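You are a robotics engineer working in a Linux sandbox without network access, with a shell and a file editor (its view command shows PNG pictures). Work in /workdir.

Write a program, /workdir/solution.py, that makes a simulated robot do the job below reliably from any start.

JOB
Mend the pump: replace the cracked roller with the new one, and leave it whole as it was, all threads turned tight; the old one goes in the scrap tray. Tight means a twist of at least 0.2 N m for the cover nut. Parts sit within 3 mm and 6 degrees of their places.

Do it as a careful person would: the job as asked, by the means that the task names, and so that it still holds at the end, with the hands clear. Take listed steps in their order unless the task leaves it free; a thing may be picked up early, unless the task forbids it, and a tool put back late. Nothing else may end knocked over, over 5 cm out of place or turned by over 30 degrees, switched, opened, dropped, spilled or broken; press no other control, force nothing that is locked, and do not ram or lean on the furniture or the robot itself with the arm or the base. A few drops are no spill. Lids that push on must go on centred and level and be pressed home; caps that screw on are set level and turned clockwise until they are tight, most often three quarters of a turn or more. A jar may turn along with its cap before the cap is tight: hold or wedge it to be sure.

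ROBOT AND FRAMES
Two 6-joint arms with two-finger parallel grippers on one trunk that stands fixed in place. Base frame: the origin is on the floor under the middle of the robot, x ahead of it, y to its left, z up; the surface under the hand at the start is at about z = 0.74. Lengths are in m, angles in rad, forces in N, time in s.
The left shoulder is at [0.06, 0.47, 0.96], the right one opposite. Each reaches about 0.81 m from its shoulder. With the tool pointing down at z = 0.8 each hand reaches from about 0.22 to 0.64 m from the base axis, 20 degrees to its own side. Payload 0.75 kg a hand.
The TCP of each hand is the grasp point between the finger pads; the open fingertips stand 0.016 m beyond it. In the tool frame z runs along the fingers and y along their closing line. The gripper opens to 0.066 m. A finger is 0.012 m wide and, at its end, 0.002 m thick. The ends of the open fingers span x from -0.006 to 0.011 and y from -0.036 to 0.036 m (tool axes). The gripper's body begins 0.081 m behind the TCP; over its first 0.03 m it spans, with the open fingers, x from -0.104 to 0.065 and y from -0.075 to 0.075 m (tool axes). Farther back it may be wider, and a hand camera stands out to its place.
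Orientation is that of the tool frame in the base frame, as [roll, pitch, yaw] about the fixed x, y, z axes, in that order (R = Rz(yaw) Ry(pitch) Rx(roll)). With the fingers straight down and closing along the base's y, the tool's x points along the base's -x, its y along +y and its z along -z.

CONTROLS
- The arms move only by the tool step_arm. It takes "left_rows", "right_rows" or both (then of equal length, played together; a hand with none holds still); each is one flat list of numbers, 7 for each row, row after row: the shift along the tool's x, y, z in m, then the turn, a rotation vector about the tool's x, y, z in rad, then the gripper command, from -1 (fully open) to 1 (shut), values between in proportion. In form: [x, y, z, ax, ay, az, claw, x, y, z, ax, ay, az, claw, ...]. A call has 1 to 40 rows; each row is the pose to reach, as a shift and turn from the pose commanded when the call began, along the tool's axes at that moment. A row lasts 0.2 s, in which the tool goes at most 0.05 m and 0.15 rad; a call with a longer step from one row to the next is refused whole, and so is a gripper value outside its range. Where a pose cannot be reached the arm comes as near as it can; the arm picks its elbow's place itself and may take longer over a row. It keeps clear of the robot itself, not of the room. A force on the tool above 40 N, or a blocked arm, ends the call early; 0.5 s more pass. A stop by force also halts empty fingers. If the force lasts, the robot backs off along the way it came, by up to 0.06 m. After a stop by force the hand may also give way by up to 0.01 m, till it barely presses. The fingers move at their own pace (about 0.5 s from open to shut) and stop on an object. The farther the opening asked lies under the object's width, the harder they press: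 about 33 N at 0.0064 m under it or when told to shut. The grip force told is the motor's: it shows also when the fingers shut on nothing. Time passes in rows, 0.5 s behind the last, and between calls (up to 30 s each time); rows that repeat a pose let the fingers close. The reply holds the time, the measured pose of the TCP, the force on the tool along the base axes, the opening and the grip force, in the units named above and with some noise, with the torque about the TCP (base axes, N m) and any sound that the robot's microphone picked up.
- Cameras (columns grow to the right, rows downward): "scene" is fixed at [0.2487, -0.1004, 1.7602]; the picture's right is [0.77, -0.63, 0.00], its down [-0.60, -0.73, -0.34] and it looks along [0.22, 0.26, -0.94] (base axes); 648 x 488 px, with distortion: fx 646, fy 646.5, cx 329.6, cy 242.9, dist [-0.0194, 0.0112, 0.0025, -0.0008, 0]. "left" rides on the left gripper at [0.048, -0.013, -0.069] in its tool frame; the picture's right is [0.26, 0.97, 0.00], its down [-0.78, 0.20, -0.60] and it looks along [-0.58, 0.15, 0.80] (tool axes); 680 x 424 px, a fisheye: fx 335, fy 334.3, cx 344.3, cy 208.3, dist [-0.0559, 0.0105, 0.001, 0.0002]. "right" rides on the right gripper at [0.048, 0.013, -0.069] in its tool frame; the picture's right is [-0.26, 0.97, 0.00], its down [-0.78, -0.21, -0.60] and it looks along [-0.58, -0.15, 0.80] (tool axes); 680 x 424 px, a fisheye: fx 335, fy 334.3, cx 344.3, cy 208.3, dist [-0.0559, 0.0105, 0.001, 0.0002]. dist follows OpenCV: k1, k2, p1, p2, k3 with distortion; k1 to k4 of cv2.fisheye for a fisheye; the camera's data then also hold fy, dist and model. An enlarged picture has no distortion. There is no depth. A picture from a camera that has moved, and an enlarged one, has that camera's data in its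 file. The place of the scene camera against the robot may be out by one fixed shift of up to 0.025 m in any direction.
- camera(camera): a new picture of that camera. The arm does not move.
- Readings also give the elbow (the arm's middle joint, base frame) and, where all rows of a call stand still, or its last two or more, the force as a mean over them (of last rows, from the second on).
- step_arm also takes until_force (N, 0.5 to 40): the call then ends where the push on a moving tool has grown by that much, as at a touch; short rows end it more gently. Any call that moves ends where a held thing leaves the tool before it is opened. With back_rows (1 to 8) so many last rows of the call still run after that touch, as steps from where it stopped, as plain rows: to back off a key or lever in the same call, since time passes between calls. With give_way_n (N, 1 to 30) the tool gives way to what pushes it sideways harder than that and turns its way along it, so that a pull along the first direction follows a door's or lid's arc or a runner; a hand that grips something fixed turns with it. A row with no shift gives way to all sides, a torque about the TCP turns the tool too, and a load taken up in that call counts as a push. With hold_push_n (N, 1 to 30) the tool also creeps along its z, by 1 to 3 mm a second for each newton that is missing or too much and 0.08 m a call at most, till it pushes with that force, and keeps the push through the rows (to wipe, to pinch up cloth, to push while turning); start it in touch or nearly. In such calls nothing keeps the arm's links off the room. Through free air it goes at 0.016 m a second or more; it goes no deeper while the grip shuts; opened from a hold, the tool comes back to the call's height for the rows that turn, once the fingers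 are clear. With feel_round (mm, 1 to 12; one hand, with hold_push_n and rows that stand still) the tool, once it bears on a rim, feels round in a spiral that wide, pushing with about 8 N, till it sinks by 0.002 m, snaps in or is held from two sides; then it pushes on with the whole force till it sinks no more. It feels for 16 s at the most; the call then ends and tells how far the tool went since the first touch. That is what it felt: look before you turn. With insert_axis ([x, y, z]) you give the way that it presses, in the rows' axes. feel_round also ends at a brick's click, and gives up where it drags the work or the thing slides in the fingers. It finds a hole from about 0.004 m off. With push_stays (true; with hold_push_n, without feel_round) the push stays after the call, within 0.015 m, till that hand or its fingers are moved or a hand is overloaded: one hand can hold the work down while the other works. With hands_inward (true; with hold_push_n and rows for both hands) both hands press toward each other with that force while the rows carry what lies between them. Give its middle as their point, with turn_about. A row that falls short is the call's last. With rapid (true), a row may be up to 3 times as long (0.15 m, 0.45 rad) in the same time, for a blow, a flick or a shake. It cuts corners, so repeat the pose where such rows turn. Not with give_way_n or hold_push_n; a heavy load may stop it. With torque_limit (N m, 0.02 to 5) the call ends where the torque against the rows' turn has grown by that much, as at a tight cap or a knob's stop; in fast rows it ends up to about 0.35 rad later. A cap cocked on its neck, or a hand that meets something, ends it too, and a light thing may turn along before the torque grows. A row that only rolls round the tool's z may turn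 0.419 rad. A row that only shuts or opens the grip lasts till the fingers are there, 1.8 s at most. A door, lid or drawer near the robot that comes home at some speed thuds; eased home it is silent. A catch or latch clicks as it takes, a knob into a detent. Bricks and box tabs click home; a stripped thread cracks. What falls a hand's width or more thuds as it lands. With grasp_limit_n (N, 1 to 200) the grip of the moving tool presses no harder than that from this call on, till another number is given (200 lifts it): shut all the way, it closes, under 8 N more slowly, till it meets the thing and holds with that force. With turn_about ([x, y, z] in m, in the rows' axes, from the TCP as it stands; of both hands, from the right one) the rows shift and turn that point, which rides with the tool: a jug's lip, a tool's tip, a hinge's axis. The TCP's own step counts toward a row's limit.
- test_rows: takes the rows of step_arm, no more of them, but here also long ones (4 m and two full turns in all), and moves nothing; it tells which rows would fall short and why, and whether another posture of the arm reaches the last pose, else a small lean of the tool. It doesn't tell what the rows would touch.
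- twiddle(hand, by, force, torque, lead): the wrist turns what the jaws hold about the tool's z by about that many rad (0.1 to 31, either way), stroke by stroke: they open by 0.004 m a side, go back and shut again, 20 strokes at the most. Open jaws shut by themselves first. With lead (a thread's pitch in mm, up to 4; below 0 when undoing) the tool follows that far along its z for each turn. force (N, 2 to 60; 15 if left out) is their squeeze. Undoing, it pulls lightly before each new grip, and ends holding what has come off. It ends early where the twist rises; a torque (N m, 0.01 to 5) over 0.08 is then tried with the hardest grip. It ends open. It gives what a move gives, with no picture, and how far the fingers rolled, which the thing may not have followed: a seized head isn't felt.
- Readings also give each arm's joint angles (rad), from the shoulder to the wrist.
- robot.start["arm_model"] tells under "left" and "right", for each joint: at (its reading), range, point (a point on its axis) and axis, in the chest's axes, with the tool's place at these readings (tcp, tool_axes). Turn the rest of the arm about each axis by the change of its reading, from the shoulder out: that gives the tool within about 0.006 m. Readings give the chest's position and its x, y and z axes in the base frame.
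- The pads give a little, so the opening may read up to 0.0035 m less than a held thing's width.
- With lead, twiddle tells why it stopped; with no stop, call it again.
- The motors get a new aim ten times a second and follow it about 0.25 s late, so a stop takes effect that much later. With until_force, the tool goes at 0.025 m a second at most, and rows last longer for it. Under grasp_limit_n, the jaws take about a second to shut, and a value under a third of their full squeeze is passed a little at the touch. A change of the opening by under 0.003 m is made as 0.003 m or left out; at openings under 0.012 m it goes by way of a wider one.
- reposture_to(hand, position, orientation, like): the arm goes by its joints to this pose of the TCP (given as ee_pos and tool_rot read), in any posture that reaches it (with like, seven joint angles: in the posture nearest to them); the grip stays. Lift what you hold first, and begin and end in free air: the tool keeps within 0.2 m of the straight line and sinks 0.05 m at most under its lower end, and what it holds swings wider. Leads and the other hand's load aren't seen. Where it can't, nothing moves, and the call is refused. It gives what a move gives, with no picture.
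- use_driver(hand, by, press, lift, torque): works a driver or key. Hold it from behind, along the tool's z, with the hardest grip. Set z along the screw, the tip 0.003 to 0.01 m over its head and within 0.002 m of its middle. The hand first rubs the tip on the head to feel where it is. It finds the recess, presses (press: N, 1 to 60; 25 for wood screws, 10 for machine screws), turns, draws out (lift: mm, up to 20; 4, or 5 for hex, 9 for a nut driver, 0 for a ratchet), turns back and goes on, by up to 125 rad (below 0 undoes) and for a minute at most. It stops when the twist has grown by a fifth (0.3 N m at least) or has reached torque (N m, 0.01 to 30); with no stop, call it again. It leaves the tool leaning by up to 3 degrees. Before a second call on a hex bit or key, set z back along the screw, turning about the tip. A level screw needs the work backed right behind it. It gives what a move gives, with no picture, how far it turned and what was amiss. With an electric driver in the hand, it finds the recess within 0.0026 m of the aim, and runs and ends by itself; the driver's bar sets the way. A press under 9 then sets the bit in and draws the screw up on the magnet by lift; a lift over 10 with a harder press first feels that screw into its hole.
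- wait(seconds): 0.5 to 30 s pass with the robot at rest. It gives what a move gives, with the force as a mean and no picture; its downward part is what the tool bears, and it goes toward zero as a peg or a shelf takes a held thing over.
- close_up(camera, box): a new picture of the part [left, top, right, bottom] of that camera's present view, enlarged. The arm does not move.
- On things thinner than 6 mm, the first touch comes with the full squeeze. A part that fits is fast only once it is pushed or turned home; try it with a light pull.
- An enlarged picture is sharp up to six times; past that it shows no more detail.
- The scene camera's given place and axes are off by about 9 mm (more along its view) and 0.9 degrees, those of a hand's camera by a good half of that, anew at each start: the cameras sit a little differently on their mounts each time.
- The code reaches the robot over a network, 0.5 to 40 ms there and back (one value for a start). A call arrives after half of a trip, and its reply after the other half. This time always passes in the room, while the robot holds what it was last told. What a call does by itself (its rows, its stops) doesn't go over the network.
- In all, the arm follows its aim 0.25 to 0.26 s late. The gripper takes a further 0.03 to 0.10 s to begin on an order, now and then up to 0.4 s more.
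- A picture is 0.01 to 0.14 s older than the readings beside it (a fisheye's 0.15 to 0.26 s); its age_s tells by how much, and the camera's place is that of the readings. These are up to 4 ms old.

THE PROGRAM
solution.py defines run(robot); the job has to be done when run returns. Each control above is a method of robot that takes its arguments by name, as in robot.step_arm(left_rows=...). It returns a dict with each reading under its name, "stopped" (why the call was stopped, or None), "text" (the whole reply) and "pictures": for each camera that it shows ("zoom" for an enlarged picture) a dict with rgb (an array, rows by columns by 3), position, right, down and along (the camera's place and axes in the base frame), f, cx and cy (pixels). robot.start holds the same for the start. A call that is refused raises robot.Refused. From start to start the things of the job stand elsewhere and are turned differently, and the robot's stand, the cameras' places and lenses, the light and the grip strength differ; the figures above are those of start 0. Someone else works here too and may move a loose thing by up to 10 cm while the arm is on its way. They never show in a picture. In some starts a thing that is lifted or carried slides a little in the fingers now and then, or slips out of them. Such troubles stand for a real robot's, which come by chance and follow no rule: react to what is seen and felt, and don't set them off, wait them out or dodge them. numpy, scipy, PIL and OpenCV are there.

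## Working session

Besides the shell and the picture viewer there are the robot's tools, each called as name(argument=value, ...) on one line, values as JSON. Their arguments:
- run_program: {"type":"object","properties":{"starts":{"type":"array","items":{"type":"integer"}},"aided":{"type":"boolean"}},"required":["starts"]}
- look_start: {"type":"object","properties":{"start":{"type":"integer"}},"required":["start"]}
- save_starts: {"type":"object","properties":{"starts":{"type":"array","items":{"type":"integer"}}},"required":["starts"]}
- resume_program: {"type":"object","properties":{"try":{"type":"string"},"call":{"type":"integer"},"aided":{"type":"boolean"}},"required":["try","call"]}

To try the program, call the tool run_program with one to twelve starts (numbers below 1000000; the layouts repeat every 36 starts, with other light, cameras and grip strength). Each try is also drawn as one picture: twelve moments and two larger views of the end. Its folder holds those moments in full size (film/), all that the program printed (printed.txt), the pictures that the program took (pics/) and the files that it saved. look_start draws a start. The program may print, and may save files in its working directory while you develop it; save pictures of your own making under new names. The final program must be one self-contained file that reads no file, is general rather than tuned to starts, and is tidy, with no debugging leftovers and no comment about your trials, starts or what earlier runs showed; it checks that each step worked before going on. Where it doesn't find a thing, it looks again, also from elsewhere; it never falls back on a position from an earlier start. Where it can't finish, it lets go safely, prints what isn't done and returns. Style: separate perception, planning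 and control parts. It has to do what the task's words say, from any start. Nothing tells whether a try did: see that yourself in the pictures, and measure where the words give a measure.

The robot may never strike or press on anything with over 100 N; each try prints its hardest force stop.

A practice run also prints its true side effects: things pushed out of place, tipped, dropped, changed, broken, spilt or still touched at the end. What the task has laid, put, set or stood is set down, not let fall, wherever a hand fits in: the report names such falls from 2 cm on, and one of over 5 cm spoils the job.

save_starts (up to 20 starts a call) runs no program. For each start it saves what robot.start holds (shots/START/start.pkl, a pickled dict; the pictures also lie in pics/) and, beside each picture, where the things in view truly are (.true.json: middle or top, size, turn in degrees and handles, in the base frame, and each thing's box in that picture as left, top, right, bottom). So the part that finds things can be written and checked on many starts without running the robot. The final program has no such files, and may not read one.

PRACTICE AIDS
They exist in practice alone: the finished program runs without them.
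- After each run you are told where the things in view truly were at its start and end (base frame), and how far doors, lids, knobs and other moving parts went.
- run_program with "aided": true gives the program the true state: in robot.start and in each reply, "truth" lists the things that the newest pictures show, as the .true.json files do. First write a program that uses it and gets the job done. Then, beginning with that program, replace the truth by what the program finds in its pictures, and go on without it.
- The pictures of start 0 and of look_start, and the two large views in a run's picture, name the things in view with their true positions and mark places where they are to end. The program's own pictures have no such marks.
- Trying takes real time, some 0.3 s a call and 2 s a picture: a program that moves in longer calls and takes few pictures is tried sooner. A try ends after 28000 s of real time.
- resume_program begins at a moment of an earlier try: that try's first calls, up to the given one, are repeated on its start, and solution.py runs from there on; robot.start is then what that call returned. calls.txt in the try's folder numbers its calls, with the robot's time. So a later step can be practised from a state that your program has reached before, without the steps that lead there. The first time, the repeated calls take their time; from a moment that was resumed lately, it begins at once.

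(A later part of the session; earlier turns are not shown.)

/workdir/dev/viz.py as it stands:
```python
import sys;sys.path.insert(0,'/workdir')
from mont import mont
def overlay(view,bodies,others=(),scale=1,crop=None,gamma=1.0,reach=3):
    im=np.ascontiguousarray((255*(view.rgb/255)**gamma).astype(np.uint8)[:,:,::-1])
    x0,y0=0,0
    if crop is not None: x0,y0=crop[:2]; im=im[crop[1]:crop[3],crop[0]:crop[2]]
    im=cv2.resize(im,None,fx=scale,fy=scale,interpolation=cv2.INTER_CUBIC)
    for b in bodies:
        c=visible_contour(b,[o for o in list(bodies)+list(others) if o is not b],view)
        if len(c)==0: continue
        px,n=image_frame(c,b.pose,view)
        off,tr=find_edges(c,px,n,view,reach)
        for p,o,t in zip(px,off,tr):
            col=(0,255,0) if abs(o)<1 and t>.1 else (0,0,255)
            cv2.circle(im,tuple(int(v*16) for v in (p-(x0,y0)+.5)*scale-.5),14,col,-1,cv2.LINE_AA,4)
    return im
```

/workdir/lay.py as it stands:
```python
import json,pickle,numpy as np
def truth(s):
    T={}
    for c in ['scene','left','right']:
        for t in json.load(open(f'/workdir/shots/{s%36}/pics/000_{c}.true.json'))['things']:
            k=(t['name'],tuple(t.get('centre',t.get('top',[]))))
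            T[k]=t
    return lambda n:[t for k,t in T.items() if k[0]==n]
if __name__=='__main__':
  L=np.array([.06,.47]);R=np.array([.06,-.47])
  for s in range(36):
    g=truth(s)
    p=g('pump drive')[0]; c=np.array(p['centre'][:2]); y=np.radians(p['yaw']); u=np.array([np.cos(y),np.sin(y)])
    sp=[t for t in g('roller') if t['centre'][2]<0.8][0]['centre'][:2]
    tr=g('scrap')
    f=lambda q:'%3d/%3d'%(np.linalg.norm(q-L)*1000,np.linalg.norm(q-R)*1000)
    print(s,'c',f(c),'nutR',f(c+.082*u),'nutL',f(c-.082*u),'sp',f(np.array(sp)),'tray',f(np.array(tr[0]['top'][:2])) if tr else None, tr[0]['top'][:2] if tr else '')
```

```bash
cd /workdir; cat src/i_job.py dev/wrap.py; cat dev/off.py; cat sm.sh
```

```text
# ============================================================================ the job

ATTEMPTS = 5


class Job:
    """The steps of the repair. Each goes by the state of the scene, so it can be tried again."""

    def __init__(self, robot):
        start = robot.start
        chest = Pose(start["chest position"], np.array(start["chest axes"]).T)
        calibration = Calibration({side: Chain(start["arm_model"][side], chest) for side in ("left", "right")})
        self.scene = Scene(robot, calibration)
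        self.left, self.right = (Hand(Arm(robot, side, calibration), self.scene) for side in ("left", "right"))
        self.hand, self.slid = self.left, np.zeros(3)

    def steps(self):
        scene = self.scene
        return [("find the pump, the new roller and the scrap tray", self.survey),
                ("bring the pump within reach", self.draw_pump_near),
                *((f"take off the {part.name}", partial(self.remove, part))
                  for part in (*scene.nuts, scene.cover, scene.cap, scene.plate)),
                ("put the cracked roller in the scrap tray", self.scrap),
                *((f"fit the {part.name}", partial(self.install, part))
                  for part in (scene.spare, scene.plate, scene.cap, scene.cover)),
                *((f"screw on the {nut.name}", partial(self.screw_on, nut)) for nut in scene.nuts[::-1]),
                ("slide the pump back to its place", self.return_pump)]

    def use(self, hand):
        """Work with this hand from now on; the other one gets out of the way."""
        if hand is not self.hand:
            self.hand.rest()
            self.hand = hand
        return hand

    def survey(self):
        self.right.rest()
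        self.left.calibrate()
        self.left.search(self.scene.spare, self.scene.tray, views=3)

    def draw_pump_near(self):
        for _ in range(3):
            shift = self.left.plan.slide_needed()
            if shift is None:
                return
            self.slid += self.left.slide_pump(shift)
        raise Mishap("the pump does not come nearer")

    def return_pump(self):
        if norm(self.slid) > 15 * MM:
            self.slid += self.left.slide_pump(-self.slid)
            self.screw_on(self.scene.nuts[0])

    def remove(self, part):
        hand = self.use(self.left)
        if part.bearer == PUMP:
            if part.kind is NUT:
                hand.unscrew(part)
            hand.take_from_pump(part)
        if part.bearer is hand.arm:
            hand.park(part)
        if part.bearer is None:
            hand.search(part)

    def find_cracked_roller(self):
        hand, scene = self.use(self.left), self.scene
        for heading in (270, 180, 225):
            hand.close_in(lambda: scene.pump @ Pose(spot(0, 0, 185).p, upright(heading * DEG)), hand.look_at_pump)
            if scene.see_rollers():
                return
        raise Mishap("no roller looks cracked")

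    def scrap(self):
        scene, roller = self.scene, self.scene.cracked
        if not roller.seat:
            self.find_cracked_roller()
        if scene.tray.bearer is None:
            self.hand.search(scene.tray)
        if roller.bearer == PUMP:
            self.use(self.left).take_from_pump(roller)
        elif roller.bearer is not self.hand.arm:
            if roller.bearer is None:
                self.hand.search(roller)
            self.pick_with_nearer_hand(roller)
        if self.hand is self.left and not self.left.plan.scrap_pose(roller):
            self.left.park(roller, self.right.plan)
            self.pick_with_nearer_hand(roller)
        self.deliver(roller)

    def pick_with_nearer_hand(self, roller):
        hand = self.use(self.right if self.right.plan.grasp(roller, roller.pose) else self.left)
        if hand.arm.side not in self.scene.calibration.mounts:
            hand.calibrate()
            hand.search(roller, views=2)
        hand.take_from_bench(roller)

    def deliver(self, roller):
        hand, tray = self.hand, self.scene.tray

        def goal():
            tool = hand.plan.scrap_pose(roller)
            if not tool:
                raise Mishap("the scrap tray is out of reach")
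            return tool

        hand.travel(hand.plan.within_reach(goal().raised(90 * MM)))
        hand.look_at(tray)
        hand.set_down(roller, goal())
        roller.bearer = self.scene.tray

    def install(self, part):
        hand = self.use(self.left)
        if part.bearer == PUMP:
            hand.take_from_pump(part)
        elif part.bearer is not hand.arm and not hand.take_from_bench(part):
            hand.park(part)
            hand.take_from_bench(part)
        hand.put_in_pump(part, push=(12 if part.kind is CAP else 6) * MM)
        hand.rise(20 * MM)
        if norm(hand.offset_from_seat(part)) > 2 * MM:
            raise Mishap(f"the {part.name} is not home")

    def screw_on(self, nut):
        hand = self.use(self.left)
        if nut.bearer == PUMP:
            hand.over_seat(nut)
        else:
            if nut.bearer is not hand.arm:
                hand.take_from_bench(nut)
            hand.put_in_pump(nut, above_seat=THREAD)
        hand.run_down(nut)
        hand.tighten(nut)
        hand.rise(20 * MM)
        if norm(hand.offset_from_seat(nut)) > 1.8 * MM:
            raise Mishap(f"the {nut.name} is not home")

    def recover(self):
        """Get clear after a mishap and see afresh how things stand."""
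        hand, scene = self.hand, self.scene
        held = scene.held_by(hand.arm)
        if held:
            hand.arm.set_grip(SHUT, 2)
            if hand.arm.opening < held.kind.width * MM / 2:
                held.bearer = held = None
        if not held:
            hand.arm.let_go(max(hand.arm.opening, 36 * MM))
        hand.search()
        if held:
            hand.park(held)

    def attempt(self, step):
        """Try a step some times; gives the reason why it failed, or None."""
        reason = None
        for _ in range(ATTEMPTS):
            try:
                if reason:
                    self.recover()
                return step()
            except (Mishap, self.scene.robot.Refused) as mishap:
                reason = str(mishap)
        return reason

    def run(self):
        steps = self.steps()
        for number, (name, step) in enumerate(steps):
            reason = self.attempt(step)
            if reason:
                print(f"Could not {name}: {reason}. Not done: {'; '.join(name for name, _ in steps[number:])}.")
                self.attempt(self.recover)
                break
        else:
            print("The pump is mended and closed, and the cracked roller is in the scrap tray.")
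        self.attempt(self.hand.rest)


def run(robot):
    Job(robot).run()
import pickle,time,traceback,io,os
np.set_printoptions(precision=1,suppress=True,linewidth=200)
LOGF=None;DEV=dict(job=None,n=0,truth=None,depth=0,sends=[])
def log(*a):
    global LOGF
    LOGF=LOGF or open('log.txt','w')
    print(' '*DEV['depth']+' '.join(map(str,a)),file=LOGF,flush=True)
KINDS={k:v for k,v in list(globals().items()) if isinstance(v,Kind)}
CLASSES={k:v for k,v in list(globals().items()) if isinstance(v,type) and v.__module__==Pose.__module__}
class Pk(pickle.Pickler):
    def persistent_id(s,o):
        if o is DEV.get('robot'): return 'robot'
        if isinstance(o,View): return 'none'
        if isinstance(o,dict) and 'text' in o and 'time_s' in o: return 'reply'
        if isinstance(o,Kind): return [k for k,v in KINDS.items() if v is o][0]
        if isinstance(o,type) and CLASSES.get(o.__name__) is o: return o.__name__
class Un(pickle.Unpickler):
    def persistent_load(s,k): return {'robot':DEV.get('robot'),'none':None,'reply':{'time_s':0}}.get(k) if k in('robot','none','reply') else globals()[k]
def _red(s,o):
    if CLASSES.get(type(o).__name__) is type(o) and not isinstance(o,(Kind,View)):
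        import copyreg
        return copyreg._reconstructor,(type(o),object,None),o.__dict__
    return NotImplemented
Pk.reducer_override=_red
def dumps(o):
    b=io.BytesIO();Pk(b).dump(o);return b.getvalue()
def loads(b): return Un(io.BytesIO(b)).load()
def nm(a):
    if isinstance(a,Part): return a.name
    if isinstance(a,Pose): return str(a.p*1000)
    if isinstance(a,np.ndarray): return str(a*1000)
    if isinstance(a,float): return '%.4f'%a
    if isinstance(a,(int,str,bool,np.bool_)) or a is None: return str(a)
    return '.'
def now(): return max(h.arm.reply['time_s'] for h in (DEV['job'].left,DEV['job'].right))
def true_pump():
    p=[a for a in DEV['truth'] or [] if a['name']=='pump drive']
    if p: DEV['tp']=Pose(p[0]['centre'][:2]+[.75],rot_z(p[0]['yaw']*DEG))
    return DEV.get('tp')
def truth_of(part):
    sc=DEV['job'].scene
    if not DEV['truth'] or not true_pump() or part.bearer is None or not sc.pump or isinstance(part.bearer,Part): return ''
    n={'cover':'pump cover','new roller':'roller'}.get(part.name,'cover nut' if part.kind is NUT else part.name)
    c=[a for a in DEV['truth'] if a['name']==n and 'centre' in a]
    if not c: return ''
    e=sc.pump.inverse()@sc.pose_of(part);T=DEV['tp'].inverse()
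    a=min(c,key=lambda a:norm(T(a['centre'])-e.p));p=T(a['centre'])-UP*a['size'][2]/2
    return 'TRUE %s y%d t%d | est %s y%d t%.1f'%((p*1000).round(0),wrap(a['yaw']*DEG-DEV['tp'].yaw)/DEG,a['tilt'],e.p*1000,e.yaw/DEG,angle_between(e.axis,UP)/DEG)
def traced(cls,names,result=False):
    for n in names.split():
        def make(f,n):
            def g(s,*a,**k):
                if not result: log('>',n,*map(nm,a),'t=%.0f'%now())
                DEV['depth']+=1;t=time.process_time()
                try: r=f(s,*a,**k)
                finally: DEV['depth']-=1
                if result: log('=',n,*map(nm,a),'->',nm(r),*(['cpu %.1f'%(time.process_time()-t)] if time.process_time()-t>2 else []),*([truth_of(a[0])] if a and isinstance(a[0],Part) else []))
                return r
            return g
        setattr(cls,n,make(getattr(cls,n),n))
_fit=fit_body
def fit_body(body,*a,**k):
    f=_fit(body,*a,**k);DEV.setdefault('fits',[]).append(f);return f
def fitinfo(f,change=True): return '%.2f/%d'%(f.share,f.count)+(' d%s %s'%(f.change[:3]*1000,f.change[3:]/DEG) if change else '')
_fp=Scene.fit_part
def _fit_part(s,*a):
    DEV['fits']=[];r=_fp(s,*a);log('. fit',a[0].name,fitinfo(max(DEV['fits'],key=lambda f:f.count)));return r
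Scene.fit_part=_fit_part
_look=Scene.look
def _l(s,arm,aside=None):
    DEV['n']+=1;DEV['fits']=[];before=dumps((DEV['job'],aside,arm))
    rob=s.robot;got={}
    class Tap:
        def camera(_,camera): got.update(rob.camera(camera=camera));DEV['truth']=got.get('truth',DEV['truth']);return got
    s.robot=Tap()
    try: r=_look(s,arm,aside)
    finally: s.robot=rob
    if DEV['n']==1: log(list(got))
    pic=dict(got['pictures'][arm.side]);pic['rgb']=cv2.imencode('.png',np.asarray(pic['rgb'],np.uint8))[1]
    if DEV.get('record',True): pickle.dump(dict(job=before,reply={**arm.reply,'truth':DEV['truth'],'pictures':{arm.side:pic}}),open('look%03d.pkl'%DEV['n'],'wb'))
    log('# look',DEV['n'],r,len(DEV['fits']),*[fitinfo(max(DEV['fits'],key=lambda f:f.count))] if DEV['fits'] else []);return r
Scene.look=_l
_send=Arm.send
def _s(s,aims,*a,**k):
    try: return _send(s,aims,*a,**k)
    finally:
        r=s.reply;DEV['sends'].append((s.side,r['time_s'],s.aim,s.q,s.force,s.torque,s.sag,s.ways,s.opening));DEV['truth']=r.get('truth',DEV['truth'])
        if r['stopped'] or r.get('heard') or 'out of reach' in r['text']: log('! t=%.1f'%r['time_s'],r['stopped'],r.get('heard'),'out of reach' in r['text'],'w %.1f'%(s.opening*1000),'F',s.force)
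Arm.send=_s
_settle=Arm.settle
def _st(s,T,*a,**k):
    t=s.reply['time_s']
    try: return _settle(s,T,*a,**k)
    finally:
        d=difference(s.pose,T)
        if norm(d[:2])>k.get('within',.6*MM) or DEV.get('all'): log('~ settle %.0fs'%(s.reply['time_s']-t),d[:3]*1000,d[3:]/DEG)
Arm.settle=_st
_move=Arm.move
def _mv(s,T,step=.03,rest=2,free=True):
    _move(s,T,step,rest,free)
    if step<=.003: log('v off',(s.pose.p-T.p)*1000,'z %.1f'%((s.pose.p[2]-DEV['job'].scene.pump.p[2])*1000),'F',s.force,'w %.1f'%(s.opening*1000))
Arm.move=_mv
traced(Hand,'search take_from_pump take_from_bench set_down park put_in_pump unscrew run_down tighten slide_pump draw_off')
traced(Hand,'wring nut_height offset_from_seat hold lower',True)
traced(Scene,'see_on_bench see_in_hand see_rollers',True)
traced(Planner,'parking slide_needed scrap_pose',True)
_sm=Scene.see_mount
def _m(s,arm):
    r=_sm(s,arm);log('mount %.2f'%r[0]);return r
Scene.see_mount=_m
_steps=Job.steps
def _stp(s):
    def mk(i,name,f):
        def g():
            open('step%02d.pkl'%i,'wb').write(dumps(s)) if not os.path.exists('step%02d.pkl'%i) else 0
            log('STEP',i,name,'t=%.1f'%now())
            try: return f()
            except Exception as e: log('MISHAP',repr(e),'t=%.0f'%now());raise
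        return name,g
    return [mk(i,*x) for i,x in enumerate(_steps(s))][DEV.get('first',0):DEV.get('last',99)]
Job.steps=_stp
def run(robot):
    DEV['robot']=robot;DEV['truth']=robot.start.get('truth')
    try:
        if DEV.get('resume'):
            job=loads(open('/workdir/runs/%s/step%02d.pkl'%(DEV['resume'],DEV['first']),'rb').read())
            for h in (job.left,job.right): h.arm.read(robot.start)
        else: job=Job(robot)
        DEV['job']=job;job.run();log('END t=%.0f'%now())
    except Exception: log(traceback.format_exc());print('CRASH')
    pickle.dump(DEV['sends'],open('sends.pkl','wb'))
import glob,pickle,sys,os
for _f in sorted(glob.glob('/workdir/src/*.py'))+['/workdir/dev/viz.py','/workdir/dev/wrap.py']:
    exec(compile(open(_f).read(),_f,'exec'))
from lay import truth
LOGF=sys.stdout;DEV['record']=False
class Fake:
    Refused=KeyError
    def __init__(s,reply): s.start=s.reply=reply
    def camera(s,camera): return s.reply
def at_start(s):
    st=pickle.load(open(f'/workdir/shots/{s}/start.pkl','rb'));DEV['robot']=Fake(st);j=DEV['job']=Job(DEV['robot']);return j,st
def replay(run,n,look=True):
    d=pickle.load(open(glob.glob('/workdir/runs/%s*/look%03d.pkl'%(run,n))[0],'rb'));r=d['reply']
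    for p in r['pictures'].values(): p['rgb']=cv2.imdecode(p['rgb'],-1)
    DEV['robot']=Fake(r);j,aside,arm=loads(d['job']);DEV['job']=j
    if look: j.scene.look(arm,aside)
    return j,j.scene
def show(sc,scale=1,crop=None):
    H=sc.hiders();return overlay(sc.view,H[1:],H[:1],scale,crop)
#!/bin/bash
# compact summary of a run call: sm.sh NNN
for d in /workdir/runs/$1_start*; do echo "== $(basename $d) $(tail -1 $d/log.txt | cut -c1-80)"; awk '/^STEP/{s=$2} /MISHAP|Traceback|Error|lower.*False|see_in_hand.*False|! t=/&&!/torque grew| pop | snap /{sub(/^ +/,"");sub(/; the commanded pose is now the measured one/,"");print "  ["s"] L"NR" "substr($0,1,150)} /= wring/{w=w" "$4} END{print "  wring"w}' $d/log.txt; done
```

```bash
cd /workdir; for s in 44 64 47; do echo == $s; grep -n -A14 "> slide_pump" runs/025_start$s/log.txt | cut -c1-150 | head -48; done; cat dev/t24.py
```

```text
== 44
18:> slide_pump [-9.1 54.2  0. ] t=19
19- # look 4 True 1 0.85/404 d[1.6 1.  1.1] [0.3 0.2 0.1]
20- # look 5 True 1 0.90/307 d[0.9 0.4 0.5] [0.1 0.1 0. ]
21- v off [ -8.3 -23.5  -0.1] z 122.6 F [ 11.4 -21.3  -7.8] w 24.1
22- # look 6 True 1 0.85/445 d[ 5.  -1.2  0.4] [0.1 0.  3.2]
23-= slide_needed -> [11.  35.3  0.1]
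24:> slide_pump [11.  35.3  0.1] t=40
25- # look 7 True 1 0.84/417 d[0.  0.1 0.5] [ 0. -0.  0.]
26- # look 8 True 1 0.88/296 d[ 0.5  0.  -0.1] [0.1 0.  0. ]
27- v off [-13.  -27.6   0.5] z 122.7 F [  6.  -18.6  -4.6] w 24.4
28- # look 9 True 1 0.86/455 d[-2.6 -2.7  0.4] [ 0.  -0.  -2.1]
29-= slide_needed -> [-4.8  9.9  0. ]
30:> slide_pump [-4.8  9.9  0. ] t=64
31- # look 10 True 1 0.82/407 d[-0.4  0.2  0.2] [ 0.1 -0.  -0.1]
32- # look 11 True 1 0.91/311 d[0.6 0.2 0.2] [0.1 0.  0.1]
33- v off [ 4.1 -9.2  0.1] z 122.7 F [ 14.  -16.7  -3.7] w 24.4
34- # look 12 True 1 0.83/452 d[-0.  -0.8  0.1] [0.  0.  0.2]
35-MISHAP Mishap('the pump does not come nearer') t=79
36-> search t=81
37- # look 13 True 1 0.94/322 d[-1.3 -1.  -0.3] [-0.  -0.   0.1]
38-STEP 1 bring the pump within reach t=84.9
39-= slide_needed -> [ 1. 14. -0.]
40:> slide_pump [ 1. 14. -0.] t=85
41- # look 14 True 1 0.84/396 d[ 0.7  0.7 -0.2] [ 0.   0.  -0.1]
42- # look 15 True 1 0.90/300 d[0.5 0.3 0.2] [ 0.   0.1 -0. ]
43- v off [ -1.4 -13.4   0.2] z 123.4 F [ 11.2 -15.7  -5.5] w 24.4
44- # look 16 True 1 0.84/445 d[-0.9  0.4  0.2] [0.1 0.1 0. ]
45-= slide_needed -> [-4.4  9.   0. ]
46:> slide_pump [-4.4  9.   0. ] t=104
47- # look 17 True 1 0.83/415 d[ 0.  -0.1  0. ] [ 0.  0. -0.]
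48- # look 18 True 1 0.88/296 d[0.6 0.2 0.2] [ 0. -0.  0.]
49- v off [ 3.8 -8.5  0.1] z 122.9 F [ 12.9 -14.7  -2.3] w 24.4
50- # look 19 True 1 0.85/461 d[-0.3 -0.9  0. ] [-0. -0. -0.]
51-= slide_needed -> [-4.4  9.  -0. ]
52:> slide_pump [-4.4  9.  -0. ] t=120
53- # look 20 True 1 0.84/417 d[-0.   0.   0.2] [0.  0.1 0. ]
54- ~ settle 7s [0.6 0.5 0.3] [ 0.  -0.1 -0. ]
55- # look 21 True 1 0.92/312 d[0.3 0.1 0.2] [0.  0.  0.1]
56- v off [ 4.1 -8.5  0.1] z 123.0 F [ 13.7 -13.4  -1.9] w 24.4
57- # look 22 True 1 0.83/460 d[-0.1 -0.5  0.1] [ 0. -0. -0.]
58-MISHAP Mishap('the pump does not come nearer') t=139
59-> search t=141
60- # look 23 True 1 0.92/315 d[-0.8 -1.1 -0.3] [-0. -0. -0.]
61-STEP 1 bring the pump within reach t=144.7
62-= slide_needed -> [-4.8  9.9 -0. ]
63:> slide_pump [-4.8  9.9 -0. ] t=145
64- # look 24 True 1 0.85/407 d[0.6 0.6 0. ] [-0.  0. -0.]
65- # look 25 True 1 0.88/298 d[ 0.4  0.2 -0. ] [0.1 0.  0. ]
== 64
16:> slide_pump [-36.6  38.3  -0. ] t=20
17- # look 4 True 1 0.93/449 d[-1.5  0.8  0.7] [ 0.  -0.1  0.1]
18- ~ settle 7s [ 0.7 -0.3  1.1] [-0.  -0.2 -0. ]
19- # look 5 True 1 0.91/314 d[-0.7 -0.   0.4] [ 0.1 -0.   0. ]
20- v off [  4.7 -12.4   0.7] z 122.5 F [ 17.9 -15.6  -3.4] w 24.0
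21- # look 6 True 1 0.95/511 d[7.1 3.  0.6] [ 0.1 -0.1  4.9]
22-= slide_needed -> [-12.1  10.5  -0. ]
23:> slide_pump [-12.1  10.5  -0. ] t=47
24- # look 7 True 1 0.96/463 d[0.  0.  0.1] [-0.  -0.1  0.1]
25- # look 8 True 1 0.92/306 d[0.  0.1 0.4] [ 0.  0. -0.]
26- v off [ 8.9 -8.2  0.2] z 122.1 F [ 19.  -15.4  -2.3] w 24.5
27- # look 9 True 1 0.97/513 d[1.7 0.6 1.2] [ 0.1 -0.   0.3]
28-= slide_needed -> [-10.6   9.1   0. ]
29:> slide_pump [-10.6   9.1   0. ] t=63
30- # look 10 True 1 0.92/459 d[-0.6 -0.5  0. ] [ 0.1 -0.1 -0.1]
31- # look 11 True 1 0.92/314 d[-0.1  0.2 -0.1] [0.  0.  0.1]
32- v off [ 7.  -6.7  0.6] z 122.9 F [ 18.7 -14.   -7.8] w 24.5
33- # look 12 True 1 0.96/510 d[ 0.8 -0.5  0.3] [ 0.1 -0.   0.2]
34-MISHAP Mishap('the pump does not come nearer') t=78
35-> search t=80
36- # look 13 True 1 0.94/603 d[ 0.2 -0.4  0.3] [ 0.  -0.1 -0. ]
37-STEP 1 bring the pump within reach t=83.8
38-= slide_needed -> [-7.6  6.5 -0. ]
39:> slide_pump [-7.6  6.5 -0. ] t=84
40- # look 14 True 1 0.95/461 d[-0.2  0.2 -0.2] [ 0. -0.  0.]
41- # look 15 True 1 0.91/303 d[ 0.4 -0.   0.3] [-0.  -0.1 -0. ]
42- v off [ 6.9 -6.4  0.2] z 122.2 F [ 12.3 -10.1  -3. ] w 24.5
43- # look 16 True 1 0.96/514 d[0.1 0.1 0.2] [ 0. -0.  0.]
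44-= slide_needed -> [-7.6  6.5  0. ]
45:> slide_pump [-7.6  6.5  0. ] t=101
46- # look 17 True 1 0.93/462 d[-0.  -0.2 -0. ] [-0.  -0.1 -0. ]
47- # look 18 True 1 0.93/312 d[0.2 0.2 0.1] [ 0.  -0.1 -0. ]
48- v off [ 7.  -6.3  0.5] z 122.9 F [ 14.3 -10.9  -2.1] w 24.5
49- # look 19 True 1 0.97/521 d[ 0.2 -0.1  0.2] [ 0. -0. -0.]
50-= slide_needed -> [-7.6  6.5  0. ]
51:> slide_pump [-7.6  6.5  0. ] t=118
52- # look 20 True 1 0.94/461 d[-0.2 -0.2 -0.2] [0. 0. 0.]
53- ~ settle 7s [-0.6 -0.5  0.1] [ 0.1 -0.1 -0.1]
54- # look 21 True 1 0.92/326 d[ 0.1 -0.   0. ] [-0.   0.   0.1]
55- v off [ 7.  -6.   0.2] z 123.3 F [ 16.1 -11.5  -2.4] w 24.5
56- # look 22 True 1 0.96/514 d[ 0.6 -0.3  0.3] [ 0.  -0.1 -0. ]
57-MISHAP Mishap('the pump does not come nearer') t=144
58-> search t=145
59- # look 23 True 1 0.93/599 d[-0.  -0.2  0.1] [ 0.1 -0.1  0. ]
60-STEP 1 bring the pump within reach t=149.5
61-= slide_needed -> [-7.6  6.5 -0. ]
62:> slide_pump [-7.6  6.5 -0. ] t=150
63- # look 24 True 1 0.96/464 d[-0.1 -0.1 -0.2] [-0.   0.  -0.1]
== 47
17:> slide_pump [-1.7 20.9  0. ] t=29
18- # look 6 True 1 0.86/420 d[0.7 0.5 0.6] [0.1 0.2 0. ]
19- # look 7 True 1 0.94/308 d[0.2 0.4 0.7] [ 0.1  0.1 -0. ]
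20- v off [ -2.1 -18.7   0.6] z 121.7 F [ 14.6 -14.   -4.4] w 24.3
21- # look 8 True 1 0.85/461 d[ 3.2 -1.3  0.7] [-0.   0.1  0.8]
22-= slide_needed -> [-2.  21.9 -0. ]
23:> slide_pump [-2.  21.9 -0. ] t=45
24- # look 9 True 1 0.89/455 d[-0.1 -0.   0.3] [ 0.   0.1 -0. ]
25- # look 10 True 1 0.96/322 d[0.  0.3 0.1] [ 0.1  0.  -0. ]
26- v off [ -3.  -18.7   0.9] z 123.7 F [ 15.4 -13.3   0.7] w 24.3
27- # look 11 True 1 0.87/474 d[ 2.4 -0.9 -0.1] [0.1 0.  1.5]
28-= slide_needed -> [ 3.9 26.7  0. ]
29:> slide_pump [ 3.9 26.7  0. ] t=63
30- # look 12 True 1 0.88/448 d[-0.3 -0.4 -0.1] [-0.   0.  -0.1]
31- # look 13 True 1 0.95/311 d[ 0.   0.3 -0.1] [0.  0.1 0. ]
32- v off [ -6.2 -24.7   0.3] z 122.0 F [ 13.2 -14.4  -1.7] w 24.3
33- # look 14 True 1 0.88/475 d[ 1.7 -0.5  0. ] [ 0.1 -0.   0.8]
34-MISHAP Mishap('the pump does not come nearer') t=80
35-> search t=82
36- # look 15 True 1 0.92/426 d[ 0.1 -0.5 -0.4] [ 0.2 -0.  -0.1]
37-STEP 1 bring the pump within reach t=86.5
38-= slide_needed -> [ 3.4 25.8  0. ]
39:> slide_pump [ 3.4 25.8  0. ] t=86
40- # look 16 True 1 0.87/421 d[-0.2  0.2  0.3] [0.  0.1 0.1]
41- # look 17 True 1 0.95/319 d[0.3 0.1 0.4] [ 0.   0.1 -0. ]
42- v off [ -5.3 -24.9   0.5] z 123.7 F [ 13.  -14.7  -5.3] w 24.3
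43- # look 18 True 1 0.87/473 d[ 1.2 -0.8  0.3] [ 0.  -0.   0.1]
44-= slide_needed -> [ 3.3 25.8  0. ]
45:> slide_pump [ 3.3 25.8  0. ] t=109
46- # look 19 True 1 0.88/445 d[ 0.   0.  -0.1] [-0.  0. -0.]
47- # look 20 True 1 0.95/318 d[ 0.3 -0.1  0.2] [ 0.  0. -0.]
48- v off [ -5.4 -23.8   0.3] z 123.6 F [ 12.9 -15.1  -0.3] w 24.3
49- # look 21 True 1 0.88/471 d[ 0.6 -0.7  0.2] [-0.  -0.   0.6]
50-= slide_needed -> [ 2.9 24.8 -0. ]
51:> slide_pump [ 2.9 24.8 -0. ] t=128
52- # look 22 True 1 0.87/443 d[-0.1  0.   0.1] [-0.   0.  -0.1]
53- # look 23 True 1 0.96/320 d[0.4 0.1 0.2] [-0.   0.1  0. ]
54- v off [ -5.3 -22.6   0.1] z 123.0 F [ 11.9 -13.8  -0.6] w 24.3
55- # look 24 True 1 0.87/477 d[ 1.  -1.1  0. ] [0.  0.  0.7]
56-MISHAP Mishap('the pump does not come nearer') t=145
57-> search t=147
58- # look 25 True 1 0.92/435 d[ 0.6  0.1 -0. ] [ 0.1 -0.1 -0.1]
59-STEP 1 bring the pump within reach t=151.7
60-= slide_needed -> [ 2.5 23.9  0. ]
61:> slide_pump [ 2.5 23.9  0. ] t=152
62- # look 26 True 1 0.86/409 d[-0.3  0.   0.1] [0.  0.  0.1]
63- # look 27 True 1 0.95/320 d[0.2 0.1 0.1] [ 0.  0. -0.]
64- v off [ -3.7 -22.9   0.4] z 124.0 F [ 12.9 -14.8   0.2] w 24.3
from off import *
for s in range(36):
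    j,st=at_start(s);T=truth(s);p=T('pump drive')[0] if isinstance(T('pump drive'),list) else T('pump drive')
    sc=j.scene;sc.pump=Pose(p['centre'][:2]+[.75],rot_z(p['yaw']*DEG))
    out=[]
    for h in (j.left,j.right):
        g=h.plan.seat_grip(sc.nuts[1]).raised(.006)
        lean=next((l for l in range(60) if h.arm.chain.spare_reach(h.plan.leaning_out(g,l*DEG))>.012),99)
        out.append('%s spare %4.0f lean %2d delta %4.0f'%(h.arm.side,h.arm.chain.spare_reach(g)*1000,lean,wrap(sc.pump.yaw+math.pi-h.plan.inward(g.p))/DEG))
    c=j.left.arm.chain.spare_reach(j.left.plan.seat_grip(sc.cover).raised(.025))
    if 'lean  0' not in out[0]: print(s,*out,'cover %.0f'%(c*1000))
```

```bash
cd /workdir/dev; python3 t24.py; cd ..; python3 - <<'E'
from lay import truth
import json
for s in (8,11,12,27,28,29,35):
    p=truth(s)('pump drive'); p=p[0] if isinstance(p,list) else p
    print(s,p['centre'],p['yaw'],{k:v for k,v in p.items() if k not in('centre','yaw','box')})
E
```

```text
8 left spare  -20 lean 10 delta  -14 right spare  -23 lean 11 delta -114 cover 36
11 left spare    8 lean  2 delta  -56 right spare  -69 lean 24 delta -153 cover 29
12 left spare  -12 lean  7 delta  -19 right spare   32 lean  0 delta -126 cover 42
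27 left spare    6 lean  2 delta   -8 right spare   -6 lean  6 delta -113 cover 64
28 left spare  -36 lean 14 delta   -8 right spare -151 lean 52 delta  -94 cover 23
29 left spare   -8 lean  6 delta  -56 right spare   60 lean  0 delta -167 cover 13
35 left spare  -24 lean 11 delta  -19 right spare  -19 lean  9 delta -118 cover 31
8 [0.423, 0.076, 0.821] -64.0 {'name': 'pump drive', 'size': [0.21, 0.14, 0.143], 'tilt': 0, 'foot_top_z': [0.75, 0.893]}
11 [0.486, 0.133, 0.821] -101.0 {'name': 'pump drive', 'size': [0.21, 0.14, 0.143], 'tilt': 0, 'foot_top_z': [0.75, 0.893]}
12 [0.384, 0.051, 0.821] -74.0 {'name': 'pump drive', 'size': [0.21, 0.14, 0.143], 'tilt': 0, 'foot_top_z': [0.75, 0.893]}
27 [0.382, 0.079, 0.821] -60.0 {'name': 'pump drive', 'size': [0.21, 0.14, 0.143], 'tilt': 0, 'foot_top_z': [0.75, 0.893]}
28 [0.503, 0.145, 0.821] -46.0 {'name': 'pump drive', 'size': [0.21, 0.14, 0.143], 'tilt': 0, 'foot_top_z': [0.75, 0.893]}
29 [0.411, 0.033, 0.821] -114.0 {'name': 'pump drive', 'size': [0.21, 0.14, 0.143], 'tilt': 0, 'foot_top_z': [0.75, 0.893]}
35 [0.429, 0.073, 0.821] -69.0 {'name': 'pump drive', 'size': [0.21, 0.14, 0.143], 'tilt': 0, 'foot_top_z': [0.75, 0.893]}
```

```bash
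cd /workdir; ./sm.sh 025 2>&1 | cut -c1-170 | awk '/^==/{p=($2!~/start(44|47|64|71)/)} p' | head -70; grep -n -B7 -A9 "left the tool" runs/025_start60/log.txt | cut -c1-170 | head -120
```

```text
== 025_start37 END t=1221
  [10] L263 = lower shaft cap . 0.1330 0.0120 -> False TRUE [  1.   2. 141.] y-4 t1 | est [  1.    1.  140.8] y-4 t0.4
  wring 0.3292 0.3258
== 025_start38 END t=1168
  [11] L293 = lower cover . 0.0950 0.0060 -> False TRUE [  1.   2. 113.] y0 t0 | est [  1.3   3.8 112.6] y0 t1.1
  wring 0.2425 0.3317
== 025_start41 END t=1257
  [8] L210 = see_in_hand new roller -> False TRUE [  2. -24. 132.] y26 t0 | est [  2.4 -23.7 131.5] y118 t0.3
  [12] L318 = lower right cover nut . 0.1060 0.0060 -> False TRUE [ 84.   1. 115.] y-92 t1 | est [ 84.    1.6 114.5] y-27 t0.8
  [12] L326 = lower right cover nut . 0.1060 0.0060 -> False TRUE [ 84.  -0. 111.] y-92 t1 | est [ 83.7   0.9 110.8] y-26 t0.5
  wring 0.3233 0.3358
== 025_start42 END t=690
  [9] L220 MISHAP Mishap('the roller plate is no longer where it was') t=585
  [9] L236 MISHAP Mishap('the roller plate is no longer where it was') t=607
  [9] L252 MISHAP Mishap('the roller plate is no longer where it was') t=628
  [9] L269 MISHAP Mishap('the roller plate is no longer where it was') t=656
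  [9] L285 MISHAP Mishap('the roller plate is no longer where it was') t=677
  wring
== 025_start54 END t=1335
  wring 0.2500 0.3125
== 025_start60 END t=1348
  [8] L205 ! t=572.8 stopped in row 5 (left hand): the held thing left the tool thud False w 0.0 F [-0.4 -0.4  1. ]
  [8] L206 MISHAP Mishap('stopped in row 5 (left hand): the held thing left the tool') t=573
  [9] L250 ! t=643.9 stopped in row 6 (left hand): the held thing left the tool None False w 0.0 F [ 0.2  0.2 -2. ]
  [9] L251 MISHAP Mishap('stopped in row 6 (left hand): the held thing left the tool') t=644
  [9] L268 MISHAP Mishap('the roller plate is no longer where it was') t=672
  [9] L285 MISHAP Mishap('the roller plate is no longer where it was') t=700
  [11] L357 ! t=817.6 stopped in row 7 (left hand): the held thing left the tool thud False w 0.0 F [ 1.3 -1.2 -2.1]
  [11] L358 MISHAP Mishap('stopped in row 7 (left hand): the held thing left the tool') t=818
  [12] L404 ! t=887.1 stopped in row 7 (left hand): the held thing left the tool thud False w 0.0 F [-0.1  0.7 -1.7]
  [12] L405 MISHAP Mishap('stopped in row 7 (left hand): the held thing left the tool') t=887
  wring 0.3500 0.3350
== 025_start62 END t=1234
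  [13] L362 = lower left cover nut . 0.1060 0.0060 -> False TRUE [-82.   2. 111.] y-58 t1 | est [-81.9   1.1 110.6] y-8 t0.3
  [13] L371 = lower left cover nut . 0.1060 0.0060 -> False TRUE [-79.   3. 113.] y-58 t1 | est [-80.    3.1 112.9] y-8 t1.0
  wring 0.2808 0.3367
== 025_start70 END t=1098
  [12] L311 = lower right cover nut . 0.1060 0.0060 -> False TRUE [ 83.   0. 114.] y109 t0 | est [ 83.2   0.9 114.3] y-74 t0.5
  wring 0.3275 0.3367
198-  . fit new roller 0.81/140 d[ 0.3 -0.2  0. ] [-0.   0.1  0. ]
199- = see_on_bench new roller -> True TRUE [ -2. 103.   0.] y81 t0 | est [ -0.6 102.8   0.1] y93 t0.1
200- ~ settle 6s [-0.   1.2 -1.3] [ 0.1 -0.1  0. ]
201- = hold new roller -> None TRUE [ -2. 103.   1.] y81 t0 | est [ -1.5 102.8   0.1] y93 t0.1
202-> park new roller t=564
203- = parking new roller None -> [282.  144.  748.7] TRUE [ -3. 102.  21.] y81 t0 | est [ -2.  102.2  20.8] y93 t0.4
204- > set_down new roller [280.9 144.3 782. ] t=564
205:  ! t=572.8 stopped in row 5 (left hand): the held thing left the tool; the commanded pose is now the measured one thud False w 0.0 F [-0.4 -0.4  1. ]
206:MISHAP Mishap('stopped in row 5 (left hand): the held thing left the tool; the commanded pose is now the measured one') t=573
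207-> search t=575
208- # look 39 True 1 0.96/320 d[ 0.8 -0.3  0.2] [ 0.  -0.  -0.1]
209-STEP 8 fit the new roller t=582.8
210-> take_from_bench new roller t=583
211- > search new roller t=583
212-  # look 40 True 1 0.93/304 d[-0.2 -0.2 -0.2] [0. 0. 0.]
213-   . fit new roller 0.84/138 d[ 0.7  0.7 -0.1] [-0. -0. -0.]
214-  = see_on_bench new roller -> True TRUE [   6. -118.    0.] y-108 t0 | est [   5.9 -118.3   -0.1] y93 t0.0
215- # look 41 True 1 0.81/91 d[-0.9  0.   0.3] [-0. -0. -0.]
--
243-  . fit roller plate 0.92/190 d[ 0.3  0.7 -0.8] [ 0.  -0.   0.3]
244- = see_on_bench roller plate -> True TRUE [-246.  116.   -0.] y-6 t0 | est [-245.1  116.3   -1. ] y-7 t0.1
245- # look 47 False 2 0.00/0 d[0. 0. 0.] [0. 0. 0.]
246-  . fit roller plate 0.70/112 d[ 0.2 -0.3 -0.9] [-0.  -0.1 12.1]
247- = see_on_bench roller plate -> True TRUE [-246.  116.   -0.] y-6 t0 | est [-244.9  116.5   -1.1] y-6 t0.1
248- = hold roller plate -> None TRUE [-245.  116.    1.] y-6 t0 | est [-244.7  116.5   -1.1] y-6 t0.1
249-> put_in_pump roller plate t=642
250: ! t=643.9 stopped in row 6 (left hand): the held thing left the tool; the commanded pose is now the measured one None False w 0.0 F [ 0.2  0.2 -2. ]
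251:MISHAP Mishap('stopped in row 6 (left hand): the held thing left the tool; the commanded pose is now the measured one') t=644
252-> search t=646
253- # look 48 True 1 0.95/334 d[ 0.8 -0.2  0.1] [-0.  0.  0.]
254-STEP 9 fit the roller plate t=651.3
255-> take_from_bench roller plate t=651
256- > search roller plate t=651
257-  # look 49 True 1 0.98/327 d[-0.6  0.1 -0.2] [-0.  0.  0.]
258-  = see_on_bench roller plate -> False 
259-  # look 50 True 1 0.98/296 d[-0.5  0.2 -0.3] [-0. -0. -0.]
260-   . fit roller plate 0.82/196 d[-0.2 -1.6 -0.8] [ 0.   0.1 15.9]
--
350-  . fit cover 1.00/126 d[ 0.7 -0.   0.2] [-0.   0.  -0.1]
351- = see_on_bench cover -> True TRUE [-183.   21.   -0.] y72 t0 | est [-183.4   22.     0.6] y72 t0.0
352- # look 72 False 3 1.00/17 d[-0.  -0.1  0. ] [-0. -0. -0.]
353-  . fit cover 1.00/126 d[-0.4  0.  -0.2] [-0.1  0.   0.1]
354- = see_on_bench cover -> True TRUE [-183.   21.   -0.] y72 t0 | est [-183.3   21.5    0.2] y72 t0.0
355- = hold cover -> None TRUE [-183.   21.   -0.] y72 t0 | est [-183.6   21.6    0.2] y72 t0.0
356-> put_in_pump cover t=816
357: ! t=817.6 stopped in row 7 (left hand): the held thing left the tool; the commanded pose is now the measured one thud False w 0.0 F [ 1.3 -1.2 -2.1]
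358:MISHAP Mishap('stopped in row 7 (left hand): the held thing left the tool; the commanded pose is now the measured one') t=818
359-> search t=820
360- # look 73 True 1 0.91/327 d[0.6 0.1 0.2] [ 0.   0.  -0.1]
361-STEP 11 fit the cover t=823.8
362-> take_from_bench cover t=824
363- > search cover t=824
364-  # look 74 True 1 0.96/345 d[-0.1  0.3 -0. ] [0.  0.  0.1]
365-   . fit cover 0.30/24 d[-3.  -6.6 -0.1] [-0.  -0.  -1.5]
366-   . fit cover 0.44/49 d[-17.6  -1.5  -0. ] [-0.  0. 13.]
367-  = see_on_bench cover -> False 
--
397- = see_on_bench right cover nut -> True TRUE [151. -90.   0.] y8 t0 | est [150.7 -90.6   0.1] y165 t0.0
398- ~ settle 7s [-0.5  0.6 -1.7] [ 0.   0.1 -0. ]
399- # look 82 False 2 1.00/42 d[-0. -0.  0.] [-0.  0. -0.]
400-  . fit right cover nut 0.92/88 d[-0.2  0.1  0.3] [-0. -0. -0.]
401- = see_on_bench right cover nut -> True TRUE [151. -90.   0.] y8 t0 | est [150.5 -90.8   0.5] y165 t0.0
402- = hold right cover nut -> None TRUE [152. -90.   2.] y8 t0 | est [150.4 -90.4   0.5] y165 t0.0
403-> put_in_pump right cover nut t=885
404: ! t=887.1 stopped in row 7 (left hand): the held thing left the tool; the commanded pose is now the measured one thud False w 0.0 F [-0.1  0.7 -1.7]
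405:MISHAP Mishap('stopped in row 7 (left hand): the held thing left the tool; the commanded pose is now the measured one') t=887
406-> search t=890
407- # look 83 True 1 0.96/392 d[ 0.5 -0.9  0.6] [0.  0.1 0.1]
408-STEP 12 screw on the right cover nut t=893.3
409-> take_from_bench right cover nut t=893
410- > search right cover nut t=893
411-  # look 84 True 1 0.93/358 d[-0.3 -0.   0.2] [0.  0.1 0. ]
412-   . fit right cover nut 1.00/96 d[ 2.2 -1.8 -0.2] [ 0. -0.  0.]
413-  = see_on_bench right cover nut -> True TRUE [155. -91.   0.] y0 t0 | est [153.9 -92.3  -0.6] y93 t0.1
414- # look 85 True 1 0.94/63 d[0.7 0.4 0.1] [ 0.  0. -0.]
```

```bash
cd /workdir; sed -n 283,300p runs/025_start38/log.txt | cut -c1-140; echo; sed -n 310,335p runs/025_start41/log.txt | cut -c1-140; echo; sed -n 355,380p runs/025_start62/log.txt | cut -c1-140; cat dev/t22.py dev/t25.py
```

```text
 = hold cover -> None TRUE [184. -62.   1.] y112 t0 | est [184.2 -60.2  -1.1] y113 t0.1
> put_in_pump cover t=692
 # look 55 True 1 0.89/239 d[-0.2 -0.3 -0.1] [ 0. -0.  0.]
  . fit cover 1.00/56 d[0.4 0.  0.4] [-0.4  0.1  0.1]
 = see_in_hand cover -> True TRUE [  2.   2. 176.] y0 t1 | est [  2.9   2.2 177.1] y0 t1.2
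 # look 56 True 1 0.87/196 d[ 0.3  0.1 -0.3] [ 0.  -0.   0.1]
  . fit cover 1.00/65 d[ 0.  -0.1 -0.1] [-0.2  0.2  0.1]
 = see_in_hand cover -> True TRUE [  1.  -2. 127.] y0 t0 | est [  1.9  -1.3 127.1] y0 t0.6
  v off [ 1.9 -1.3  4.4] z 197.8 F [-0.9 -0.8  0.4] w 13.3
  v off [ 2.3 -1.   9.6] z 197.0 F [-1.3  1.5 13.7] w 13.3
 = lower cover . 0.0950 0.0060 -> False TRUE [  1.   2. 113.] y0 t0 | est [  1.3   3.8 112.6] y0 t1.1
 > draw_off cover t=710
  v off [-0.1  0.5 -1.6] z 200.4 F [ 2.1 -0.3 -1.9] w 13.3
 # look 57 True 1 0.84/178 d[ 0.1  0.1 -0.1] [ 0.  -0.1 -0.1]
  . fit cover 1.00/65 d[-0.  0.  0.] [-0.4  0.4  0.2]
 = see_in_hand cover -> True TRUE [ -0.   1. 125.] y0 t1 | est [  0.7   0.7 124.4] y0 t0.6
  v off [0.5 0.2 0.6] z 194.0 F [ 0.3 -0.6 -0.6] w 13.3
  v off [0.5 0.1 0. ] z 187.4 F [ 0.5 -0.7  0.6] w 13.3

> put_in_pump right cover nut t=797
 # look 61 True 1 0.96/192 d[-0.2 -0.5 -0.3] [ 0.1  0.  -0. ]
  . fit right cover nut 1.00/57 d[ 0.3 -0.5 -0.3] [ 0. -0.  0.]
 = see_in_hand right cover nut -> True TRUE [ 84.  -0. 193.] y-92 t1 | est [ 83.6   0.6 193.3] y-27 t0.4
 # look 62 True 1 0.89/123 d[ 0.1 -0.  -0.2] [ 0.  -0.   0.2]
  . fit right cover nut 1.00/45 d[-0.  -0.1 -0.1] [ 0. -0. -0.]
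 = see_in_hand right cover nut -> True TRUE [ 82.  -2. 125.] y-92 t1 | est [ 82.4  -1.4 124.7] y-27 t0.4
  v off [ 1.6 -1.5  5.5] z 136.6 F [ 1.4 -1.1  0.8] w 24.6
 = lower right cover nut . 0.1060 0.0060 -> False TRUE [ 84.   1. 115.] y-92 t1 | est [ 84.    1.6 114.5] y-27 t0.8
 > draw_off right cover nut t=811
  v off [-0.3 -0.  -0.1] z 141.5 F [-0.4 -0.9 -2.4] w 24.6
 # look 63 True 1 0.95/130 d[0.1 0.2 0. ] [ 0.  -0.  -0.1]
  . fit right cover nut 1.00/44 d[ 0.  0. -0.] [-0.1 -0.   0. ]
 = see_in_hand right cover nut -> True TRUE [ 83.  -0. 126.] y-92 t0 | est [ 83.    0.4 125.4] y-27 t0.3
  v off [ 1.1 -1.4  2.6] z 133.7 F [ 0.6 -0.2  3.3] w 24.6
  v off [ 1.  -1.4  7.3] z 132.9 F [-2.7  4.1 14.8] w 24.6
 = lower right cover nut . 0.1060 0.0060 -> False TRUE [ 84.  -0. 111.] y-92 t1 | est [ 83.7   0.9 110.8] y-26 t0.5
 > draw_off right cover nut t=821
  v off [-0.  -0.  -1.6] z 136.3 F [ 2.4 -2.9 -0.7] w 24.6
  v off [-0.5  0.3 -3.9] z 137.5 F [ 0.5  0.3 -2.8] w 24.6
  v off [1.4 1.5 0.8] z 148.2 F [ 0.1 -0.2 -1.3] w 24.6
 # look 64 True 1 0.91/125 d[-0.1 -0.1 -0. ] [ 0.  -0.   0.1]
  . fit right cover nut 1.00/46 d[-0.  0.  0.] [-0.  0. -0.]
 = see_in_hand right cover nut -> True TRUE [ 83.  -1. 127.] y-92 t1 | est [ 83.5   0.2 126.6] y-27 t0.5
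  v off [-0.6 -0.6  0.4] z 131.4 F [-1.4  0.4  1.5] w 24.6
  v off [-1.1 -0.3  1.9] z 127.5 F [-0.7  1.9  7.6] w 24.6

 = see_in_hand left cover nut -> True TRUE [-88.  -0. 196.] y-58 t2 | est [-87.9  -0.7 196.3] y-7 t0.7
 # look 71 True 1 0.83/326 d[-0.1 -0.2  0.1] [0.  0.3 0. ]
  . fit left cover nut 0.97/35 d[-0.   0.1  0.1] [-0.3  0.1 -0. ]
 = see_in_hand left cover nut -> True TRUE [-80.   4. 125.] y-58 t1 | est [-79.9   3.4 125.4] y-9 t0.6
 ~ settle 7s [-1.1  0.8 -0.8] [ 0.3  0.2 -0. ]
  v off [1.5 0.1 2.4] z 134.0 F [-2.9  2.2  6.6] w 24.0
  v off [ 1.  -0.2  7.1] z 133.2 F [-5.3  3.9 18.7] w 24.0
 = lower left cover nut . 0.1060 0.0060 -> False TRUE [-82.   2. 111.] y-58 t1 | est [-81.9   1.1 110.6] y-8 t0.3
 > draw_off left cover nut t=1007
  v off [-0.7  0.3 -0.7] z 137.6 F [-1.5 -0.3 -2.1] w 24.0
  v off [ 0.7 -0.7  0.6] z 148.2 F [-0.5 -0.5 -2.7] w 24.0
 # look 72 True 1 0.83/319 d[-0.8  0.2  0. ] [-0.   0.2  0.5]
  . fit left cover nut 0.87/27 d[0.  0.  0.2] [ 0.1 -0.   0. ]
 = see_in_hand left cover nut -> True TRUE [-82.   3. 126.] y-58 t1 | est [-82.4   2.9 125.8] y-9 t0.5
  v off [ 2.  -1.7  4.1] z 135.5 F [-0.2 -0.2  8.6] w 24.0
  v off [ 2.6 -2.   9.4] z 135.3 F [-3.6  2.9 18.9] w 24.0
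 = lower left cover nut . 0.1060 0.0060 -> False TRUE [-79.   3. 113.] y-58 t1 | est [-80.    3.1 112.9] y-8 t1.0
 > draw_off left cover nut t=1021
  v off [ 0.1  0.5 -0.4] z 140.0 F [ 0.   0.3 -2.8] w 24.0
 # look 73 True 1 0.85/334 d[0.  0.4 0.1] [0.  0.2 0.1]
  . fit left cover nut 0.89/24 d[-0.  0.  0.] [-0.1  0.  -0. ]
 = see_in_hand left cover nut -> True TRUE [-81.   1. 124.] y-58 t0 | est [-81.6   0.2 123.6] y-8 t0.4
 ~ settle 7s [-0.  -1.   0.5] [-0.1  0.  -0.1]
  v off [-0.1 -0.7  4.9] z 136.4 F [-4.4  1.4 16. ] w 24.0
  v off [-1.5 -0.4  4.7] z 130.6 F [-1.9 -1.1  0.8] w 24.0
 = lower left cover nut . 0.1060 0.0060 -> True TRUE [-82.  -0. 106.] y-57 t2 | est [-81.5  -0.  108.2] y-8 t0.1
import pickle,numpy as np,sys
S=pickle.load(open('/workdir/runs/%s/sends.pkl'%sys.argv[1],'rb'))
f=lambda v:' '.join('%5.1f'%x for x in v)
for a,b in zip(sys.argv[2::2],sys.argv[3::2]):
  for p,s in zip(S,S[1:]):
    if float(a)<s[1]<float(b): print('%.1f dq %s | lead %s | way %s | Fz %.0f'%(s[1],f((s[3]-p[3])[[0,1,2,4]]*1000),f((s[2]-s[3])[[0,1,2,4]]*1000),''.join('-0+'[int(w)+1] for w in s[7][[0,1,2,4]]),s[4][2]))
  print()
from off import *
np.set_printoptions(precision=1)
j,st=at_start(0);ch=j.left.arm.chain
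for d in sorted(glob.glob('/workdir/runs/025*')):
    S=[s for s in pickle.load(open(d+'/sends.pkl','rb')) if s[0]=='left']
    out=[]
    for k in (0,1,2,4):
        A=[];b=[]
        for p,s in zip(S,S[1:]):
            dq=s[3]-p[3]
            if 2e-3<abs(dq[k])<25e-3 and np.abs(dq[:5]).max()<.04 and np.sign(dq[k])==s[7][k] and abs(s[4][2])<4.5 and s[1]-p[1]<1.6:
                pose,J=ch.forward(s[3]);r=abs(J[2,1])-.5;w=np.sign(dq[k])
                A.append([1,r,pose.p[2]-.87,w,w*r]);b.append((s[2]-s[3])[k]*1000)
        A=np.array(A);b=np.array(b);W=np.ones(len(b))
        for _ in range(10):
            x=np.linalg.solve(A.T@(A*W[:,None])+np.diag([0,.003,.003,0,.003]),A.T@(W*b));e=b-A@x;W=1/(1+(e/4)**2)
        out.append('n%3d F %4.1f+%3.0fr sag %5.1f sd %.1f'%(len(b),x[3],x[4],x[0],1.48*np.median(abs(e))))
    print(d[-2:],' | '.join(out))
```

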